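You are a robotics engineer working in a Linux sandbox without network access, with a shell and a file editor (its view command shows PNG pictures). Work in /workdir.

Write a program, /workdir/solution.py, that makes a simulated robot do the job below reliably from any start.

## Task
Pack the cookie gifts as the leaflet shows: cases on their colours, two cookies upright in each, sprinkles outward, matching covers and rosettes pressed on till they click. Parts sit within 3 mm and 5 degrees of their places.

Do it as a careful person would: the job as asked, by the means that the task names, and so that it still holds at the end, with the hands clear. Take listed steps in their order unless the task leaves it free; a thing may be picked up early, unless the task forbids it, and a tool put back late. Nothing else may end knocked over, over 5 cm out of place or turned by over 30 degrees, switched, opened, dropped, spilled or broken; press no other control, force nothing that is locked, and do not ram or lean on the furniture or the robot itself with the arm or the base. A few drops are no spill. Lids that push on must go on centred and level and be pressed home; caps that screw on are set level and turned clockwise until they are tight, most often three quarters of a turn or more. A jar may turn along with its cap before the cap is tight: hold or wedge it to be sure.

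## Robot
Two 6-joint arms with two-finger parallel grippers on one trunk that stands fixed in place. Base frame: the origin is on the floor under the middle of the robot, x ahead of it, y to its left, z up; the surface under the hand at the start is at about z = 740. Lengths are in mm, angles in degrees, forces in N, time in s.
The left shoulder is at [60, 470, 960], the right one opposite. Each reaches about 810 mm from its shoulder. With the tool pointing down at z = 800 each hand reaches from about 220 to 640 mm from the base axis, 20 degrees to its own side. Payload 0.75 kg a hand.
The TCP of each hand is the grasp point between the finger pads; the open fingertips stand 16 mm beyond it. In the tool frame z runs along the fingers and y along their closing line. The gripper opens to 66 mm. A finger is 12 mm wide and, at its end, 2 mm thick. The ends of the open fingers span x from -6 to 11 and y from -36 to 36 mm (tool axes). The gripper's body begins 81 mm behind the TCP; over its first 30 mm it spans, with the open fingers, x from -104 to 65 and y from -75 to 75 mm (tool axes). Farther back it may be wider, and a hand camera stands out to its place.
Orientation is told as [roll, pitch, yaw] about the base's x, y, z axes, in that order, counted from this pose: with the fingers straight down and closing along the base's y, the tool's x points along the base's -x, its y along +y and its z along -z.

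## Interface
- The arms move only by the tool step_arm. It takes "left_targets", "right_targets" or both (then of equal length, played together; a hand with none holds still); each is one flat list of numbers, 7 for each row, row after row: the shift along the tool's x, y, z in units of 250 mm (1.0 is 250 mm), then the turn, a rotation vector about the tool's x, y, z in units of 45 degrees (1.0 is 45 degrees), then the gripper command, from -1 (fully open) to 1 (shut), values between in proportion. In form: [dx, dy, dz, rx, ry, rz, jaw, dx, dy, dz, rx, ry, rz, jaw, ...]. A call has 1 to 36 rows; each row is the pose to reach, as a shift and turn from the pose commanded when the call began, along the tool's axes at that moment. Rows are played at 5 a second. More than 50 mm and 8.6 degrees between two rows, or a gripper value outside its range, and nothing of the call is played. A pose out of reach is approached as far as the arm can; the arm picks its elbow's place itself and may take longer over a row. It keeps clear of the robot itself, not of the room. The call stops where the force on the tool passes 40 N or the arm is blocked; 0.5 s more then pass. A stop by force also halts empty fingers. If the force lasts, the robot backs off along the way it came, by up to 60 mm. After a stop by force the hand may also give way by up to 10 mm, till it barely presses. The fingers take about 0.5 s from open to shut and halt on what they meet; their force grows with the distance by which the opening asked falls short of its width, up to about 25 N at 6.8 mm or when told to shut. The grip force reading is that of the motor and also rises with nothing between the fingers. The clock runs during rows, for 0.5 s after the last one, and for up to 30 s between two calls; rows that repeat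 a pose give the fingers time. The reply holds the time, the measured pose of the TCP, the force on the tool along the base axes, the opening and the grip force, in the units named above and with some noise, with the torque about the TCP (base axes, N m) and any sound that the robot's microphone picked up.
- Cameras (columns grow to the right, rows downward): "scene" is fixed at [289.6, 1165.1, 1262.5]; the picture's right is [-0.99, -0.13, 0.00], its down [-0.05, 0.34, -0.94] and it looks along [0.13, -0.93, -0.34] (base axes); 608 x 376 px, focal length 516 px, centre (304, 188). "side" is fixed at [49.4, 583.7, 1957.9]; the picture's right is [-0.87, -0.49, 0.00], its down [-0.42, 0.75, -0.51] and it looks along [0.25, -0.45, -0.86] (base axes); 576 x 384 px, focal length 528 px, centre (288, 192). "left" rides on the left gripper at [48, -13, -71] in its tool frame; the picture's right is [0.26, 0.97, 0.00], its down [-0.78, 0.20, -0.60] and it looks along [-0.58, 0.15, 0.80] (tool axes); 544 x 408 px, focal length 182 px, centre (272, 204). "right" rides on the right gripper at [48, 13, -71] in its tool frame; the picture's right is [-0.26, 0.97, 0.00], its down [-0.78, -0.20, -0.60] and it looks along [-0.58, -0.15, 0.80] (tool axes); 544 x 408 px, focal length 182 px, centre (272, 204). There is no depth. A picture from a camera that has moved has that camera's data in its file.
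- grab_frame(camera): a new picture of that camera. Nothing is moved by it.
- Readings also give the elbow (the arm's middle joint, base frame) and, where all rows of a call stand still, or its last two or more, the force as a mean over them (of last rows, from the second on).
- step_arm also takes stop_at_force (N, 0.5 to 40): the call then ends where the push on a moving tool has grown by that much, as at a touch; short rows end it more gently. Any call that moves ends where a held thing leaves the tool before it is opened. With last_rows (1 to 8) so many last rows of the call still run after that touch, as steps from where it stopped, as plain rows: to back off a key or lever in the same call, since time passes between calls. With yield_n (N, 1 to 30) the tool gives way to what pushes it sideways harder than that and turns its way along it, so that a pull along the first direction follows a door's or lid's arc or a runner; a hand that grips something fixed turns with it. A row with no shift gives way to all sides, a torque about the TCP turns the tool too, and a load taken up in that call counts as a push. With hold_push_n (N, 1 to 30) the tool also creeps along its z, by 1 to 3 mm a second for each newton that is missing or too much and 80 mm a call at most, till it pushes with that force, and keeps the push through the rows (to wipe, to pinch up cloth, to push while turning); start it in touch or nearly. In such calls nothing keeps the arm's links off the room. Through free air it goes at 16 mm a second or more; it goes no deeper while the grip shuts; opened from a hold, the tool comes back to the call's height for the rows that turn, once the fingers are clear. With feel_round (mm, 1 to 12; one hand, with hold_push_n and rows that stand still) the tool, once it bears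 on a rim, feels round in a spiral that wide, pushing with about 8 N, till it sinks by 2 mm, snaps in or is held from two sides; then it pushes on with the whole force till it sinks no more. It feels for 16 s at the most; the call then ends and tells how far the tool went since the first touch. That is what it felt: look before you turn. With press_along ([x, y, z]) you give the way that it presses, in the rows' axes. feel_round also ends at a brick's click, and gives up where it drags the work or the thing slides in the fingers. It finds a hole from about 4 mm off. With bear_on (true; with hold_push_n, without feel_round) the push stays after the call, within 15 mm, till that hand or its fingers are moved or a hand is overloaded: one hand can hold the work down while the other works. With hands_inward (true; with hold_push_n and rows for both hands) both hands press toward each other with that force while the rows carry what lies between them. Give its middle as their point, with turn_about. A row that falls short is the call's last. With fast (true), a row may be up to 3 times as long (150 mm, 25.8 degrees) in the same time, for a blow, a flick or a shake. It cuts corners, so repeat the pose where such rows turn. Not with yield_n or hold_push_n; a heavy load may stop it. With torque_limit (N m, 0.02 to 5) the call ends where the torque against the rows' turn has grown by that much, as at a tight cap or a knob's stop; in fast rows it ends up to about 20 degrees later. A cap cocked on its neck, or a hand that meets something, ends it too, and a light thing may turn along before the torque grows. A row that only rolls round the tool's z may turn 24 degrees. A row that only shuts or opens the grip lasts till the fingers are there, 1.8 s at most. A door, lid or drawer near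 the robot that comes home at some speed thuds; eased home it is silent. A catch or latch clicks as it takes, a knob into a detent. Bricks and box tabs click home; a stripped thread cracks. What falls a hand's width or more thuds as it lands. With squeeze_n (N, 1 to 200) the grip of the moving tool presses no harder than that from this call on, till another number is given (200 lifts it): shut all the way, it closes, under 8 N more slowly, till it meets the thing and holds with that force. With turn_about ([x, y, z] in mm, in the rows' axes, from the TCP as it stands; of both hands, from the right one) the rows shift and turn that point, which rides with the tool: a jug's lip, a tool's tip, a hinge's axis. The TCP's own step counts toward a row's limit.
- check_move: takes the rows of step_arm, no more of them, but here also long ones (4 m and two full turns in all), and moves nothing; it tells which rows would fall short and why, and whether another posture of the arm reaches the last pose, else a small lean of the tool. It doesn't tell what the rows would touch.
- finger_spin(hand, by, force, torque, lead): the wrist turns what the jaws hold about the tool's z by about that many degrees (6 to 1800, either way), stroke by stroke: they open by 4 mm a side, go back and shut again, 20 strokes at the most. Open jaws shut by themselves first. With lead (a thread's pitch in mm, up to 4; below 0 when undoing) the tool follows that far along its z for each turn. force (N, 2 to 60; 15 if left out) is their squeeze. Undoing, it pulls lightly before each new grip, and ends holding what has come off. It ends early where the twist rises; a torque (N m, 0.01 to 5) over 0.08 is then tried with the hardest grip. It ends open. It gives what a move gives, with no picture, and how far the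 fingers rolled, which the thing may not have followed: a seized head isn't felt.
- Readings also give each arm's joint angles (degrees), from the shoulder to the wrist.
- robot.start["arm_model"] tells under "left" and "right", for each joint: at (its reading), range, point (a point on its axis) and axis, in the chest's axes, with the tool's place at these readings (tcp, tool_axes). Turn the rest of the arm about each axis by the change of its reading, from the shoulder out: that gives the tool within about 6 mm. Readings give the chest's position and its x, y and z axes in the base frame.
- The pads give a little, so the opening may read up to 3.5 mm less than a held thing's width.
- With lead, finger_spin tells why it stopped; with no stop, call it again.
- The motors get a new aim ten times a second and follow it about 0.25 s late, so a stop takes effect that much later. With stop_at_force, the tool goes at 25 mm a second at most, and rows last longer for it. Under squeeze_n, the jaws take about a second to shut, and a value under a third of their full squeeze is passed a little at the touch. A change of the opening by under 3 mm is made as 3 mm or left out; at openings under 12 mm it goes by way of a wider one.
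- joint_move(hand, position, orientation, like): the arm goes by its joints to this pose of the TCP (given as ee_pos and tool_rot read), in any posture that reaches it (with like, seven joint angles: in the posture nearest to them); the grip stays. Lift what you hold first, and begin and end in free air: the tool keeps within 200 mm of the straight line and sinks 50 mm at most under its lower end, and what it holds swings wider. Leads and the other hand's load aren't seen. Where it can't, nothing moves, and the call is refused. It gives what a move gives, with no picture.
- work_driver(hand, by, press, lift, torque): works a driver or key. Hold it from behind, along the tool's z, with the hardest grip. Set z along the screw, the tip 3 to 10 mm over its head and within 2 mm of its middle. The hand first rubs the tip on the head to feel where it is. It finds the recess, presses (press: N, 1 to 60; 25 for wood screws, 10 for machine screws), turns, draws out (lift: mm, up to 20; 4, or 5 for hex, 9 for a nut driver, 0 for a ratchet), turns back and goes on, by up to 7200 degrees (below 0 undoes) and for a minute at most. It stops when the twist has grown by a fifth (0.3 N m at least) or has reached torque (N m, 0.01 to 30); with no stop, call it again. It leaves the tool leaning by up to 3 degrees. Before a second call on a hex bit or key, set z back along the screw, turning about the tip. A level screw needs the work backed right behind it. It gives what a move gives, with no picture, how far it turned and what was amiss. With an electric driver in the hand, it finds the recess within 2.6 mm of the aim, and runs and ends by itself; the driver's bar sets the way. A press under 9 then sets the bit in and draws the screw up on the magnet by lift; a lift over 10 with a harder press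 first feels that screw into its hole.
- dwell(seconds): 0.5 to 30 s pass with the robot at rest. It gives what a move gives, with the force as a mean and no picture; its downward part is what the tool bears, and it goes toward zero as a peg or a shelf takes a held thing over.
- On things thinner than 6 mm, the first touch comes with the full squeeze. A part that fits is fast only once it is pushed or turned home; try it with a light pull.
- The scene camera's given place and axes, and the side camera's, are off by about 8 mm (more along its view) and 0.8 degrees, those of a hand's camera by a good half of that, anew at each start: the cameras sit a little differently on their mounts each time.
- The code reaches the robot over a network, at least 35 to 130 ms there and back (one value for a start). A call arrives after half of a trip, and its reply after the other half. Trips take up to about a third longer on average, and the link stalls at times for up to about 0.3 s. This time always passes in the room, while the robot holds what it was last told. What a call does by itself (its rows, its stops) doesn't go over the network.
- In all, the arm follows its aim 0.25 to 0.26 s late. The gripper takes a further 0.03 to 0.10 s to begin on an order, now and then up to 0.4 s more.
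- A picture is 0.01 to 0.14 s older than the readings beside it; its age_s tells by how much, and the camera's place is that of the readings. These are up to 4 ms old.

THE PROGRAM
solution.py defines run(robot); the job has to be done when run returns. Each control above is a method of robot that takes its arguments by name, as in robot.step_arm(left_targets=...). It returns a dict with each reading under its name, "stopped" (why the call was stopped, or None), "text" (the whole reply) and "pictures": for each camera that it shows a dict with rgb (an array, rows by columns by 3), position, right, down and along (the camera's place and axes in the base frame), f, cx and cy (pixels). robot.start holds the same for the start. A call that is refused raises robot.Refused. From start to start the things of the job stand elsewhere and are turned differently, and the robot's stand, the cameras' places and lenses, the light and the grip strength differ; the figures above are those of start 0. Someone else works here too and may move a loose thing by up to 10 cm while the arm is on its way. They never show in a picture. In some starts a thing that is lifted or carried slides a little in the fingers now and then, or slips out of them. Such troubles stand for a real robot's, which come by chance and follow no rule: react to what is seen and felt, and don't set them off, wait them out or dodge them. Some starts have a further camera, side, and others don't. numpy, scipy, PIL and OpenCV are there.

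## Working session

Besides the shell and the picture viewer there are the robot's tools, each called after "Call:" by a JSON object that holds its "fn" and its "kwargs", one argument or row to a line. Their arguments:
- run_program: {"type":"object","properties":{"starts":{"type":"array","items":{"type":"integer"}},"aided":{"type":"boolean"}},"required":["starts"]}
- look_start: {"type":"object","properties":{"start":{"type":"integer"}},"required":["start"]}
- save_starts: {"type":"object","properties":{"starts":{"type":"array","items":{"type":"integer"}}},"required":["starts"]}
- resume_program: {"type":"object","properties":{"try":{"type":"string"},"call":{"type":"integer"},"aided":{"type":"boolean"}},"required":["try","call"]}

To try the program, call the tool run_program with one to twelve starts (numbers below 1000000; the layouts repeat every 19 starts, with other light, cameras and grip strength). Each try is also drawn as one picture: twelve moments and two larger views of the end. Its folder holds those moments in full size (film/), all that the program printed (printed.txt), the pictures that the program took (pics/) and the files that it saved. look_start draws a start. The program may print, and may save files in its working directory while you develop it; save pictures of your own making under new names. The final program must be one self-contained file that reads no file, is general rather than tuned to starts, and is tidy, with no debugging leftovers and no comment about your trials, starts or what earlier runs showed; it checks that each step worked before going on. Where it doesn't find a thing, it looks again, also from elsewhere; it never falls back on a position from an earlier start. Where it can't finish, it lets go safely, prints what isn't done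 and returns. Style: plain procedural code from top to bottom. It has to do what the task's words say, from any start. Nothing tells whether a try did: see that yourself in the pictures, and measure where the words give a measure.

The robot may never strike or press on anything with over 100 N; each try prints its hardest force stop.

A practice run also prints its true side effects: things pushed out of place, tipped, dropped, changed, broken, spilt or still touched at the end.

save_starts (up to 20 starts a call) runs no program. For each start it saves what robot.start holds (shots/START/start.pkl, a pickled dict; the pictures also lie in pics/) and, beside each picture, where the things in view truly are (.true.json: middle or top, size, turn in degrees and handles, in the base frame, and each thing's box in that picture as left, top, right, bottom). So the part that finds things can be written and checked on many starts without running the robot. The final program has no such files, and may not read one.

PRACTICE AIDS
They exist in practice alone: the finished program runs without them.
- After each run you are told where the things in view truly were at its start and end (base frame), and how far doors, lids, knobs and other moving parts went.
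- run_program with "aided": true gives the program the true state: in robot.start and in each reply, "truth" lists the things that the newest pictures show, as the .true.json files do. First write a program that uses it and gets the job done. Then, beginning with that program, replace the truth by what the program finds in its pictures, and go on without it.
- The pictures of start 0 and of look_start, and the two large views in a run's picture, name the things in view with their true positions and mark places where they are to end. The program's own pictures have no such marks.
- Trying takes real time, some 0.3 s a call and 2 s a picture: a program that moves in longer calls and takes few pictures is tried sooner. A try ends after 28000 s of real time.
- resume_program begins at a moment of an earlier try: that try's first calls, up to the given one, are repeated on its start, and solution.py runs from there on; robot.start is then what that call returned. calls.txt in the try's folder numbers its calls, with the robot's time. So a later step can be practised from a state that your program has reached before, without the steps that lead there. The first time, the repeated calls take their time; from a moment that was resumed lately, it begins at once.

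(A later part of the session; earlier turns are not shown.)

```bash
cd /workdir && ls && wc -l src/*.py && cat mk.sh && cat src/a_geometry.py src/b_arm.py
```

```text
__pycache__
dev
mk.sh
pics
runs
shots
solution.py
src
start0
sy.sh
tmp
   82 src/a_geometry.py
  200 src/b_arm.py
  180 src/c_shapes.py
  195 src/d_vision.py
   83 src/e_search.py
  148 src/f_scene.py
  196 src/g_motion.py
   93 src/h_survey.py
  252 src/i_handling.py
  173 src/j_task.py
 1602 total
#!/bin/bash
# usage: mk.sh extra files...
cd /workdir; cat src/*.py "$@" dev/rec.py > solution.py; python -m py_compile solution.py && wc -l solution.py
"""Packs three cookie gifts: cases, cookies, covers and rosettes, in the leaflet's order.

Lengths are in mm and angles in degrees. A pose is a 4 x 4 matrix in the base frame.
"""
import itertools

import cv2
import numpy as np
from scipy.spatial import ConvexHull
from scipy.spatial.transform import Rotation


# ---------------------------------------------------------------- geometry

def pose(position=(0, 0, 0), turn=(0, 0, 0)):
    """The pose with this position and this rotation vector."""
    T = np.eye(4)
    T[:3, :3] = cv2.Rodrigues(np.radians(np.array(turn, float)))[0]
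    T[:3, 3] = position
    return T


def shift(x=0.0, y=0.0, z=0.0):
    return pose((x, y, z))


def spin(x=0.0, y=0.0, z=0.0):
    return pose(turn=(x, y, z))


def twist(step):
    return pose(step[:3], step[3:6])


def untwist(T):
    return np.r_[T[:3, 3], Rotation.from_matrix(T[:3, :3]).as_rotvec(degrees=True)]


def inv(T):
    U = np.eye(4)
    U[:3, :3] = T[:3, :3].T
    U[:3, 3] = -T[:3, :3].T @ T[:3, 3]
    return U


def carry(T, points):
    return np.asarray(points, float) @ T[:3, :3].T + T[:3, 3]


def norm(v):
    return np.linalg.norm(v, axis=-1)


def unit(v):
    return v / (norm(v)[..., None] + 1e-12)


def apart(A, B):
    """Distance and angle between two poses."""
    d = untwist(inv(A) @ B)
    return norm(d[:3]), norm(d[3:])


def yaw_of(T):
    return np.degrees(np.arctan2(T[1, 0], T[0, 0]))


def tilt_of(T):
    return np.degrees(np.arccos(np.clip(T[2, 2], -1, 1)))


def level(x, y, z, yaw):
    return pose((x, y, z), (0, 0, yaw))


def wrap(angle, period=360):
    return (angle + period / 2) % period - period / 2


def numeric_jacobian(function, x, step=0.01):
    value = function(x)
    return value, np.array([(function(x + step * e) - value) / step for e in np.eye(len(x))]).T


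# ---------------------------------------------------------------- arms

HANDS = ("left", "right")
SIDE = {"left": 1.0, "right": -1.0}
SHOULDER = {hand: np.array([60.0, 470.0 * SIDE[hand], 960.0]) for hand in HANDS}
UPPER_ARM, ELBOW_BEND = np.hypot(60, 300), np.degrees(np.arctan2(60, 300))
FOREARM, HAND_LENGTH = 300.0, 199.7
REACH = 594.0                                       # shoulder to wrist, with some bend left
JOINT_LOW = np.array([-135, -100, 15, -110, 12, -168])
JOINT_HIGH = np.array([135, 68, 172, 110, 121, 168])
DOWN = spin(y=180)                                  # fingers down, closing along the base's y
OPEN = 66.0
SOFTNESS = 0.15                                     # degrees that a joint gives for each N m

ROBOT = {}
ARM = {}


class Trouble(Exception):
    """A step that did not work out."""


def forward(hand, q):
    """The tool's pose at these joint angles."""
    upper = shift(*SHOULDER[hand]) @ spin(z=q[0]) @ spin(y=q[1])
    wrist = upper @ pose((60, 0, 300), (0, q[2], 0)) @ pose((0, 0, FOREARM), (0, 0, q[3]))
    return wrist @ spin(y=q[4]) @ pose((0, 0, HAND_LENGTH), (0, 0, q[5]))


def wrist_of(T):
    return T[:3, 3] - HAND_LENGTH * T[:3, 2]


def inverse(hand, T):
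    """The joint angles for a pose; the arm is taken as straight if it is too far."""
    d = wrist_of(T) - SHOULDER[hand]
    span = min(norm(d), UPPER_ARM + FOREARM - 0.01)
    bend = np.arccos((span ** 2 - UPPER_ARM ** 2 - FOREARM ** 2) / (2 * UPPER_ARM * FOREARM))
    rise = np.arccos((UPPER_ARM ** 2 + span ** 2 - FOREARM ** 2) / (2 * UPPER_ARM * span))
    q = np.degrees([np.arctan2(d[1], d[0]), np.arctan2(norm(d[:2]), d[2]) - rise, bend])
    q += [0, -ELBOW_BEND, ELBOW_BEND]
    M = inv(spin(z=q[0]) @ spin(y=q[1] + q[2])) @ T
    wrist = [np.arctan2(M[1, 2], M[0, 2]), np.arccos(np.clip(M[2, 2], -1, 1)), np.arctan2(M[2, 1], -M[2, 0])]
    return np.r_[q, np.degrees(wrist)]


def reachable(hand, T):
    if norm(wrist_of(T) - SHOULDER[hand]) > REACH:
        return False
    q = inverse(hand, T) - ARM[hand]["offset"]
    return bool(np.all(q > JOINT_LOW) and np.all(q < JOINT_HIGH))


def take_readings(reply):
    ROBOT["heard"] = ROBOT.get("heard", "") + str(reply.get("heard", ""))
    for hand in HANDS:
        T = shift(*reply[hand + "_ee_pos"])
        T[:3, :3] = Rotation.from_euler("xyz", reply[hand + "_tool_rot"], degrees=True).as_matrix()
        ARM[hand].update(q=inverse(hand, T @ DOWN), width=float(reply[hand + "_width"]),
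                         grip=float(reply[hand + "_grip_force"]))
    return reply


def tool_pose(hand):
    """Where the tool truly is: the motors' readings with the calibrated offsets."""
    return forward(hand, ARM[hand]["q"] + ARM[hand]["offset"])


def joint_lag(hand, q):
    """By how much an aim has to lead each joint: for its load, and for its friction."""
    upper, fore = np.sin(np.radians([q[1] + ELBOW_BEND, q[1] + q[2]]))
    out = np.sin(np.radians(q[1] + q[2] + q[4]))
    load = upper + 0.8 * fore + 0.15 * out
    sag = np.array([0.0, -0.85 * load, -0.43 * fore, 0.0, 0.45 * out, 0.0])
    return sag + ARM[hand]["sag"], np.array([0.12, 0.06 + 0.54 * abs(load), 0.37, 0.07, 0.17, 0.13])


def restate_aim(hand):
    """Commands the present pose outright, so that the pose that rows count from is known."""
    arm = ARM[hand]
    T = forward(hand, arm["q"] + joint_lag(hand, arm["q"])[0])
    angles = Rotation.from_matrix((T @ DOWN)[:3, :3]).as_euler("xyz", degrees=True)
    take_readings(ROBOT["link"].joint_move(hand=hand, position=T[:3, 3].tolist(), orientation=angles.tolist()))
    arm["aim"] = T


def play(hand, aims, **options):
    """Plays joint aims as rows of step_arm. Returns the last reply."""
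    arm = ARM[hand]
    poses, last = [], inverse(hand, arm["aim"])
    for q in aims:
        far, turned = apart(forward(hand, last), forward(hand, q))
        parts = int(max(far / 46, turned / 8.0)) + 1
        poses += [forward(hand, last + (q - last) * (k + 1) / parts) for k in range(parts)]
        last = q
    for first in range(0, len(poses), 36):
        batch = poses[first:first + 36]
        rows = [np.r_[untwist(inv(arm["aim"]) @ T) / np.repeat([250, 45], 3), 1 - 2 * arm["jaw"] / OPEN]
                for T in batch]
        reply = take_readings(ROBOT["link"].step_arm(**{hand + "_targets": np.ravel(rows).tolist()}, **options))
        arm["aim"] = batch[-1]
        if reply["stopped"]:
            arm["aim"] = forward(hand, arm["q"])
            raise Trouble(reply["stopped"])
    return reply


def path_to(hand, start, goal, stride):
    """Joint angles along a straight line of the wrist, slow at both ends."""
    A, B = forward(hand, start), forward(hand, goal)
    far, turned = apart(A, B)
    count = int(1.25 * max(far / stride, max(turned, abs(goal[5] - start[5])) / 7.0)) + 1
    path = []
    for t in np.arange(1, count + 1) / count:
        t = (t + t * t * (3 - 2 * t)) / 2
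        axis = unit(A[:3, 2] * (1 - t) + B[:3, 2] * t)
        across = unit(np.cross([0.0, 1.0, 0.0], axis))
        T = np.eye(4)
        T[:3] = np.c_[across, np.cross(axis, across), axis,
                      wrist_of(A) * (1 - t) + wrist_of(B) * t + HAND_LENGTH * axis]
        path.append(np.r_[inverse(hand, T)[:5], start[5] * (1 - t) + goal[5] * t])
    return path


def path_through(hand, goals, stride):
    path = [ARM[hand]["q"]]
    for goal in goals:
        path += path_to(hand, path[-1], inverse(hand, goal) - ARM[hand]["offset"], stride)
    return path


def move(hand, *goals, stride=38.0, free=True, **options):
    """Moves the tool through true poses; each joint's aim leads by what its friction takes."""
    arm, path, aims = ARM[hand], path_through(hand, goals, stride), []
    way, last = np.zeros(6), path[0]
    for q in path[1:]:
        moving = abs(q - last) > 0.05
        way, last = np.where(moving, np.sign(q - last), way), np.where(moving, q, last)
        sag, friction = joint_lag(hand, q)
        aims.append(q + sag + way * friction)
    reply = play(hand, aims + aims[-1:], **options)
    if free:
        short = path[-1] - arm["q"]
        arm["sag"] += 0.12 * short * (way * (path[-1] - path[0]) > 0.5) * (abs(short) < 1.0)
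    return reply


def settle(hand, goal, point, tolerance=0.5):
    """Brings a point of the tool to its place in the goal pose. The wrist, which sticks least, does the rest."""
    arm = ARM[hand]

    def miss(q):
        T = forward(hand, q + arm["offset"])
        return np.r_[carry(goal, point) - carry(T, point), 0.5 * untwist(goal @ inv(T))[5]]

    for _ in range(3):
        move(hand, goal, stride=10)
        if norm(miss(arm["q"])[:2]) < 2.5 and abs(miss(arm["q"])[2]) < 1.5:
            break
    aim = np.r_[(arm["q"] + joint_lag(hand, arm["q"])[0])[:3], inverse(hand, arm["aim"])[3:]]
    for attempt in range(4):
        error, slopes = numeric_jacobian(lambda q: miss(q)[[0, 1, 3]], arm["q"])
        if norm(error) < tolerance and attempt > 0:
            break
        step = np.clip(-np.linalg.solve(slopes[:, 3:], error), -1.5, 1.5)
        sag, friction = (part[3:] for part in joint_lag(hand, arm["q"]))
        lead = aim[3:] - arm["q"][3:] - sag
        slack = np.sign(step) * np.clip(np.sign(step) * lead, friction, friction + 0.25)
        aim[3:] = arm["q"][3:] + sag + step + np.where(abs(step) > 0.08, slack, 0)
        play(hand, [aim, aim])
    return miss(arm["q"])[:3]


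def relax(hand):
    """Takes the aim back to where the tool is, so that it pushes no more."""
    play(hand, [ARM[hand]["q"] + joint_lag(hand, ARM[hand]["q"])[0]])


def set_jaw(hand, opening):
    ARM[hand]["jaw"] = float(np.clip(opening, 0, OPEN))
    return play(hand, [inverse(hand, ARM[hand]["aim"])])


def start_arms(robot):
    ROBOT["link"] = robot
    for hand in HANDS:
        ARM[hand] = dict(offset=np.zeros(6), sag=np.zeros(6), gain=np.ones(3), jaw=OPEN)
    take_readings(robot.start)
    for hand in HANDS:
        ARM[hand]["given_mount"] = inv(tool_pose(hand)) @ camera_pose(robot.start["pictures"][hand])
        ARM[hand]["mount"] = ARM[hand]["given_mount"]
        restate_aim(hand)


def camera_pose(picture):
    T = shift(*picture["position"])
    T[:3, :3] = Rotation.from_matrix(np.c_[picture["right"], picture["down"], picture["along"]]).as_matrix()
    return T
```

```bash
cd /workdir && cat src/c_shapes.py src/d_vision.py
```

```text
# ---------------------------------------------------------------- what the things look like
# A shape has edge points, convex solids that hide what is behind them, and coloured patches
# on its top. Its origin is the middle of its underside, and x is its long axis.

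COLOURS = ("pink", "red", "teal")
TABLE_Z, BOARD_Z = 740.0, 748.0
BOARD_SIZE = (340.0, 860.0)
POCKET_X = {"pink": -92.0, "red": 0.0, "teal": 92.0}
POCKET_FLOOR, STAND_TOP = 12.0, 19.8
CASE_LEDGE, CASE_TOP, SLOT_Y, SLOT_FLOOR = 16.1, 24.0, 13.5, 3.0
CASE_LIP, COVER_TOP = (64.9, 45.3), 47.5
COOKIE_RADIUS, RACK_PITCH = 27.0, 36.0
RACK_SEATS = [shift(0, slot * RACK_PITCH, 5) for slot in (-1, 0, 1)]

# How red, green and blue rise across an edge toward its inner side; "any" takes every change.
CONTRAST = {"white": (0, .5, .5), "dark": (-.33, -.33, -.33), "wood": (.8, 0, -.8), "teal": (-1, .6, .4),
            "red": (1, -1, 0), "pink": (.2, -1, .8), "gold": (.5, 0, -1), "any": (0, 0, 0)}


def line(a, b, inward, contrast, spacing=3.5):
    a, b = np.array(a, float), np.array(b, float)
    count = max(2, round(norm(b - a) / spacing))
    return [np.r_[a + (b - a) * (k + 0.7) / (count + 0.4), unit(b - a), inward, CONTRAST[contrast]]
            for k in range(count)]


def rectangle(length, width, z, contrast, inward=1, x=0.0, y=0.0, spacing=3.5):
    a, b, edges = length / 2, width / 2, []
    for s in (-1, 1):
        edges += line((x - a, y + s * b, z), (x + a, y + s * b, z), (0, -s * inward, 0), contrast, spacing)
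        edges += line((x + s * a, y - b, z), (x + s * a, y + b, z), (-s * inward, 0, 0), contrast, spacing)
    return edges


def circle(radius, z, contrast, count):
    rays = [np.array([np.cos(a), np.sin(a), 0]) for a in np.arange(count) * 2 * np.pi / count]
    return [np.r_[radius * r + (0, 0, z), -r[1], r[0], 0, -r, CONTRAST[contrast]] for r in rays]


def rounded(place, radius, angles, contrast):
    """Points of a surface that curves about the place's y; they are edges only where seen at a graze."""
    rays = [(place @ spin(y=-angle))[:3, 0] for angle in angles]
    return [np.r_[place[:3, 3] + radius * ray, 0, 0, 0, -ray, CONTRAST[contrast]] for ray in rays]


def box(length, width, bottom, top, x=0.0, y=0.0):
    return np.array(list(itertools.product((x - length / 2, x + length / 2), (y - width / 2, y + width / 2),
                                           (bottom, top))))


def walls(outer, inner, bottom, top, x=0.0):
    thick, middle = np.subtract(outer, inner) / 2, np.add(outer, inner) / 4
    return ([box(outer[0], thick[1], bottom, top, x, s * middle[1]) for s in (-1, 1)]
            + [box(thick[0], outer[1], bottom, top, x + s * middle[0]) for s in (-1, 1)])


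def patches(colour, z, xs, ys):
    return [(colour, z, x, y) for x in xs for y in ys]


def shape(edges, solids=(), marks=(), period=180):
    edges = np.array(edges)
    corners = np.concatenate([edges[:, :3], *solids])
    planes = [np.resize(np.unique(ConvexHull(s).equations.round(6), axis=0), (12, 4)) for s in solids]
    return dict(points=edges[:, :3], along=edges[:, 3:6], inward=edges[:, 6:9], contrast=edges[:, 9:],
                solids=np.reshape(planes, (-1, 12, 4)), patches=marks, period=period,
                low=corners.min(0), high=corners.max(0))


def board_shape():
    return shape(rectangle(*BOARD_SIZE, 0, "wood", spacing=10), [box(*BOARD_SIZE, -8, 0)])


def stand_shape():
    edges = rectangle(290, 84, STAND_TOP, "any", spacing=6) + rectangle(290, 84, 0, "dark", spacing=6)
    solids, marks = [box(290, 84, 0, POCKET_FLOOR)], []
    for colour, x in POCKET_X.items():
        edges += rectangle(73.1, 53.4, STAND_TOP, "any", x=x, spacing=4.5)
        edges += rectangle(70.6, 51, POCKET_FLOOR + 0.7, colour, x=x, spacing=4.5)
        solids += walls((106, 84), (73.1, 53.4), 0, STAND_TOP, x)
        marks += patches(colour, 14, (x - 30, x, x + 30), (-20, 0, 20))
        marks += patches("wood", STAND_TOP, (x - 43, x, x + 43), (-33, 33))
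    return shape(edges, solids, marks, 360)


def case_shape(colour):
    body, lip, hollow = (70.7, 50.8), CASE_LIP, (58, 38.1)
    edges = rectangle(*lip, CASE_TOP, "white") + rectangle(*hollow, CASE_TOP, "white", -1)
    edges += rectangle(*body, CASE_LEDGE, "any", spacing=5) + rectangle(*body, 0, "any", spacing=5)
    for s in (-1, 1):
        edges += line((-27, 7.9 * s, 19.5), (27, 7.9 * s, 19.5), (0, -s, 0), "white")
        for t in (-1, 1):
            corner = (s * body[0] / 2, t * body[1] / 2)
            edges += line((*corner, 0), (*corner, CASE_LEDGE), (-s, -t, 0), "any", 5)
    solids = walls(body, hollow, 0, CASE_LEDGE) + walls(lip, hollow, 0, CASE_TOP)
    solids += [box(58, 15.8, 0, 19.5), box(58, 38, 0, SLOT_FLOOR)]
    xs = (-24, -12, 0, 12, 24)
    marks = patches("white", 20, xs, (-4, 4)) + patches("white", 24, xs, (-21, 21))
    marks += patches("white", 24, (-31, 31), (-14, 0, 14)) + patches(colour, 20, xs, (-13.5, 13.5))
    marks += patches(colour, 17, xs, (-24.5, 24.5)) + patches(colour, 17, (-34.5, 34.5), (-14, 0, 14))
    return shape(edges, solids, marks)


def cover_shape(colour):
    a, b, rim = 35.5, 25.6, 8.6
    edges = circle(3, COVER_TOP + 4.5, "white", 10)
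    for s in (-1, 1):
        edges += line((-a, 6 * s, COVER_TOP), (a, 6 * s, COVER_TOP), (0, -s, 0), colour)
        edges += line((s * a, -6, COVER_TOP), (s * a, 6, COVER_TOP), (-s, 0, 0), "any", 2)
        for z, up in ((0, 1), (rim, -1)):
            edges += line((-a, s * b, z), (a, s * b, z), (0, 0, up), colour, 4.5)
        for t in (-1, 1):
            edges += line((s * a, 6 * t, rim), (s * a, 6 * t, COVER_TOP), (0, -t, 0), colour)
            for z, up in ((0, 1), (rim, -1)):
                edges += line((s * a, 7 * t, z), (s * a, b * t, z), (0, 0, up), colour)
    xs = (-31, -22, -13, 13, 22, 31)
    marks = patches(colour, 46, xs, (-3, 0, 3)) + patches("not " + colour, 46, xs, (-12, 12))
    marks += patches("white", 50, (0,), (-1, 0, 1))
    return shape(edges, [box(2 * a, 2 * b, 0, COVER_TOP)], marks)


def rack_shape():
    edges = rectangle(80, 110, 20, "any", spacing=5) + rectangle(80, 110, 0, "dark", spacing=5)
    marks = []
    for y in (-RACK_PITCH, 0, RACK_PITCH):
        edges += rectangle(56, 10, 20, "dark", y=y)
        marks += patches("icing", 50, (-16, -8, 0, 8, 16), (y,))
        marks += patches("wood", 20, (-35, 35), (y - 12, y + 12))
    return shape(edges, [box(80, 110, 0, 20)], marks)


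def cookie_shape():
    """Upright, with its icing on top and its sprinkles toward +y."""
    edges, hull = [], []
    for around in np.arange(0, 360, 5.0):
        radius, face = (25.8, 1.5) if 202 < around < 338 else (25.2, 0.7)
        rim = pose((0, 0, COOKIE_RADIUS), (0, around, 0)) @ pose((radius, 0, 0), (90, 0, 0))
        edges += rounded(rim @ shift(z=-face), 2.85, range(-90, 0, 15), "any")
        edges += rounded(rim @ shift(z=face), 2.85, range(0, 91, 15), "any")
        if around % 36 < 5:
            hull += list(carry(rim, [(0, 0, 2.3), (0, 0, -2.3)]))
    marks = patches("icing", 50, (-16, -8, 0, 8, 16), (-1.5, 1.5)) + patches("not icing", 50, (-12, 0, 12), (-11, 11))
    return shape(edges, [np.array(hull)], marks)


def rosette_shape():
    edges = circle(4, 14, "any", 14)
    for turn in range(0, 360, 45):
        for y in (-2.8, -0.9, 0.9, 2.8):
            edges += rounded(spin(z=turn) @ shift(15.4, y, 8), 2.6, range(-60, 61, 10), "gold")
        for s in (-1, 1):
            edges += line(*carry(spin(z=turn), [(15, 3.75 * s, 8), (18, 3.75 * s, 8), (0, -s, 0)]), "gold")
    hull = [e[:3] for e in circle(14, 0, "any", 5) + circle(12, 13.5, "any", 5)]
    marks = [("gold", 8, *e[:2]) for e in circle(12, 0, "any", 12) + circle(7, 0, "any", 6)]
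    marks += [("not gold", 4, *e[:2]) for e in circle(24, 0, "any", 12)]
    return shape(edges, [np.array(hull)], marks, 45)


FINGER_EDGES = (((8.39, 0.21, 16.39), (2.96, 0.08, 16.15), (0, 0, -1)),
                ((-2.87, 0.48, 12.15), (-21.48, 5.62, -39.94), (1, 0, 0)),
                ((9.16, 4.53, 11.36), (16.2, 19.17, -22.88), (-1, 0, 0)),
                ((8.27, 0.71, -21.99), (9.45, 6.65, -40.72), (1, 0, 0)),
                ((1.77, 6.15, -55.92), (12.71, 7.67, -55.52), (0, 0, -1)),
                ((-18.6, 7.77, -59.09), (-18.65, 7.8, -63.67), (1, 0, 0)))
FINGER_HULL = np.array([(-3.5, -0.3, 17), (9.5, -0.3, 17), (-3.5, 3.5, 17), (9.5, 3.5, 17),
                        (-34, 7, -66), (22, 7, -66), (-34, 44, -66), (29, 44, -66), (-9, 0.2, -22), (9, 0.2, -22)])
TIPS = shift(3, 0, 16)                              # the middle between the fingertips, in the tool's frame


def fingers_shape(width):
    """Both fingers at this opening, in the tool's frame."""
    edges, solids = [], []
    for s in (-1, 1):
        flip, half = np.array([1, s, 1]), np.array([0, width / 2, 0])
        for a, b, inward in FINGER_EDGES:
            edges += line((a + half) * flip, (b + half) * flip, inward, "dark", 1.2)
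        solids.append((FINGER_HULL + half) * flip)
    return shape(edges), shape(edges, solids)["solids"]


# ---------------------------------------------------------------- fitting shapes to pictures

BOARD_COLOUR = np.array([200.0, 165.0, 120.0])


def look(hand):
    """A new view from this hand's camera."""
    arm = ARM[hand]
    picture = ROBOT["link"].grab_frame(camera=hand)["pictures"][hand]
    return dict(hand=hand, q=arm["q"],
                image=np.asarray(picture["rgb"], np.float32) * arm["gain"].astype(np.float32),
                focal=picture["f"], centre=np.array([picture["cx"], picture["cy"]]) - 0.5,
                fingers=fingers_shape(arm["width"]))


def view_tool(view):
    return forward(view["hand"], view["q"] + ARM[view["hand"]]["offset"])


def view_camera(view):
    return view_tool(view) @ ARM[view["hand"]]["mount"]


def project(view, points):
    return points[..., :2] / np.maximum(points[..., 2:], 1e-3) * view["focal"] + view["centre"]


def in_picture(view, points, margin=3):
    pixels = project(view, points)
    size = np.array(view["image"].shape[1::-1])
    return (points[..., 2] > 15) & np.all((pixels > margin) & (pixels < size - 1 - margin), -1)


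def hidden(points, solids):
    """Which points (camera frame) lie behind one of the solids (planes in the camera frame)."""
    slope = (points @ solids[..., :3].reshape(-1, 3).T).reshape(len(points), *solids.shape[:2])
    reach = -(solids[..., 3] + 0.1) / np.where(abs(slope) < 1e-9, 1e-9, slope)
    enter = np.where(slope < 0, reach, 0).max(2, initial=0)
    leave = np.where(slope < 0, 1, reach).min(2, initial=1)
    return (enter < leave).any(1)


def blockers(view, things):
    """The solids of the fingers and of these things, in the view's camera frame."""
    camera = view_camera(view)
    return np.concatenate([view["fingers"][1] @ ARM[view["hand"]]["mount"]]
                          + [t["shape"]["solids"] @ inv(t["pose"]) @ camera for t in things])


def finger_mask(view):
    if "mask" not in view:
        height, width = view["image"].shape[:2]
        grid = np.stack(np.meshgrid(np.arange(1.5, width, 4), np.arange(1.5, height, 4)), -1)
        rays = np.c_[(grid.reshape(-1, 2) - view["centre"]) / view["focal"], np.ones(grid.size // 2)]
        mask = hidden(rays * 500, blockers(view, [])).reshape(grid.shape[:2])
        view["mask"] = cv2.resize(mask.astype(np.float32), (width, height))
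    return view["mask"]


def sample(image, pixels):
    pixels = pixels.astype(np.float32)
    return cv2.remap(image, pixels[..., 0], pixels[..., 1], cv2.INTER_LINEAR, borderMode=cv2.BORDER_REPLICATE)


def outline(view, form, seen, solids):
    """The visible edge points of a shape at a pose in the camera frame: numbers, pixels, normals."""
    points = carry(seen, form["points"])
    along, inward = form["along"] @ seen[:3, :3].T, form["inward"] @ seen[:3, :3].T
    smooth = ~along.any(1)
    along[smooth] = np.cross(inward[smooth], unit(points[smooth]))
    ids = np.flatnonzero(in_picture(view, points) & (~smooth | (abs(np.sum(inward * unit(points), 1)) < 0.09)))
    ids = ids[~hidden(points[ids], np.concatenate([solids, form["solids"] @ inv(seen)]))]
    pixels = project(view, points[ids])
    along, inward = (project(view, points[ids] + 0.1 * way[ids]) - pixels for way in (along, inward))
    normals = unit(along[:, ::-1] * (-1, 1))
    return ids, pixels, normals * np.where(np.sum(inward * normals, 1) < 0, -1, 1)[:, None]


def find_edges(view, contrast, pixels, normals, radius):
    """How far along each normal the best matching edge lies; NaN where there is none."""
    step = max(0.5, radius / 16)
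    count = int(round(radius / step)) + 2
    offsets = np.arange(-count, count + 1) * step
    spots = pixels[:, None] + offsets[:, None] * normals[:, None]
    across = normals[:, None, ::-1] * (-1, 1) * max(1, step)
    values = sum(sample(view["image"], spots + k * across) for k in (-1, 0, 1)) / 3
    change = values[:, 4:] - values[:, :-4]
    strength = np.where(contrast.any(1)[:, None], np.sum(change * contrast[:, None], 2), 0.58 * norm(change))
    strength /= values.mean((1, 2))[:, None] + 25
    if radius > 12 and view.get("masked", True):
        covered = sample(finger_mask(view), spots)
        strength *= (covered[:, 4:] + covered[:, :-4]) < 0.01
    low, mid, high, offsets = strength[:, :-2], strength[:, 1:-1], strength[:, 2:], offsets[3:-3]
    peaks = np.where((mid > low) & (mid >= high) & (mid > 0.06), np.minimum(mid, 0.35), 0)
    best = np.arange(len(pixels)), np.argmax(peaks * np.exp(-0.85 * (offsets / radius) ** 2), 1)
    between = (low[best] - high[best]) / np.minimum(low[best] - 2 * mid[best] + high[best], -1e-9)
    return np.where(peaks[best] > 0, offsets[best[1]] + 0.5 * step * between, np.nan)


def match(view, form, seen, solids, radius):
    """Edge offsets of a shape (pixels), and how they change with a twist of the shape."""
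    ids, pixels, normals = outline(view, form, seen, solids)
    if not len(ids):
        return np.zeros(0), np.zeros((0, 6))
    points = carry(seen, form["points"][ids])
    pull = np.c_[normals, -np.sum(normals * points[:, :2], 1) / points[:, 2]] * view["focal"] / points[:, 2:]
    pull = pull @ seen[:3, :3]
    return (find_edges(view, form["contrast"][ids], pixels, normals, radius),
            np.c_[pull, np.radians(np.cross(form["points"][ids], pull))])


def adjust(sightings, poses_of, spread, radii, x=None):
    """Fits the unknowns x (expected 0, give or take spread) to the edges in the pictures.

    sightings lists (view, shape, hiding solids); poses_of(x) gives each shape's pose in its camera's
    frame. Returns x, its covariance, and for each sighting how many edge points fit and are in view.
    """
    x = np.zeros(len(spread)) if x is None else x.copy()
    prior = np.diag(1 / np.square(spread))
    for radius in radii:
        poses = np.array(poses_of(x))
        steps = np.array([np.linalg.inv(poses) @ poses_of(x + 0.01 * e) for e in np.eye(len(x))])
        chain = np.concatenate([steps[..., :3, 3], np.degrees(steps[..., [2, 0, 1], [1, 2, 0]])], -1) / 0.01
        found = [match(view, form, seen, solids, radius) for (view, form, solids), seen in zip(sightings, poses)]
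        offsets = np.concatenate([f[0] for f in found])
        slopes = np.concatenate([f[1] @ chain[:, k].T for k, f in enumerate(found)])
        good, step = ~np.isnan(offsets), np.zeros(len(x))
        for scale in radius * np.array([0.6, 0.4, 0.25, 0.18]):
            rest = offsets[good] - slopes[good] @ step
            weighed = slopes[good].T / (1 + (rest / scale) ** 2) ** 2 / (2.5 * scale) ** 2
            information = weighed @ slopes[good] + prior
            step = np.linalg.solve(information, weighed @ offsets[good] - prior @ x)
        x += step
    fits = [(np.sum(abs(f[0] - f[1] @ chain[:, k].T @ step) < 1.0), len(f[0])) for k, f in enumerate(found)]
    return x, np.linalg.inv(information), np.array(fits)


# ---------------------------------------------------------------- calibration

def calibrate_mount(hand, view):
    """Finds the camera's true place on the hand from the outline of the fingers."""
    form, given = view["fingers"][0], ARM[hand]["given_mount"]
    spread = np.array([3, 3, 6, 0.35, 0.35, 0.35])
    sighting, results = [(dict(view, masked=False), form, form["solids"])], []
    for start in itertools.product((-4, 0, 4), (-4, 0, 4), (-7, 0, 7), (0,), (0,), (0,)):
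        x, _, fits = adjust(sighting, lambda x: [inv(given @ twist(x))], spread, (24, 12, 6, 3, 2.5),
                            np.array(start, float))
        results.append((fits[0, 0], list(x)))
    ARM[hand]["mount"] = ARM[hand]["finger_mount"] = given @ twist(max(results)[1])
    return max(results)


def nudged(thing, step):
    """The thing's pose after a small step in its free directions."""
    full = np.zeros(6)
    full[thing["free"]] = step
    return thing["pose"] @ twist(full)


def calibrate_arms(views, things, radii, slack):
    """Fits the joint offsets of both arms and the poses of these things to all views at once."""
    arm_spread = np.array([1.5, 1.5, 1.5, 3, 3, 3, 0.3, 0.3, 0.3, 0.15, 0.15, 0.15])
    spread = np.concatenate([arm_spread, arm_spread] + [np.array(slack)[t["free"]] for t in things])
    cuts = np.cumsum([12, 12] + [len(t["free"]) for t in things])[:-1]
    sightings = [(v, t["shape"], blockers(v, [o for o in things if o is not t])) for v in views for t in things]

    def poses_of(x):
        parts = np.split(x, cuts)
        arms = dict(zip(HANDS, parts))
        places = [nudged(t, step) for t, step in zip(things, parts[2:])]
        cameras = [forward(v["hand"], v["q"] + arms[v["hand"]][:6]) @ ARM[v["hand"]]["finger_mount"]
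                   @ twist(arms[v["hand"]][6:]) for v in views]
        return [inv(camera) @ place for camera in cameras for place in places]

    x = np.zeros(len(spread))
    for k, hand in enumerate(HANDS):
        x[12 * k:12 * k + 12] = np.r_[ARM[hand]["offset"], untwist(inv(ARM[hand]["finger_mount"]) @ ARM[hand]["mount"])]
    x, _, fits = adjust(sightings, poses_of, spread, radii, x)
    parts = np.split(x, cuts)
    for hand, part in zip(HANDS, parts):
        ARM[hand].update(offset=part[:6], mount=ARM[hand]["finger_mount"] @ twist(part[6:]))
    for thing, step in zip(things, parts[2:]):
        thing["pose"] = nudged(thing, step)
    return fits.reshape(len(views), len(things), 2)


def board_colour(view, board):
    """The colour of the board's lit parts in this view."""
    grid = np.stack(np.meshgrid(np.arange(-160, 161, 8), np.arange(-420, 421, 8), 0), -1).reshape(-1, 3)
    points = carry(inv(view_camera(view)) @ board["pose"], grid)
    pixels = project(view, points[in_picture(view, points)])[None]
    colours = sample(view["image"], pixels)[0][sample(finger_mask(view), pixels)[0] < 0.01]
    return np.median(colours[colours[:, 0] >= np.percentile(colours[:, 0], 40)], 0)
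```

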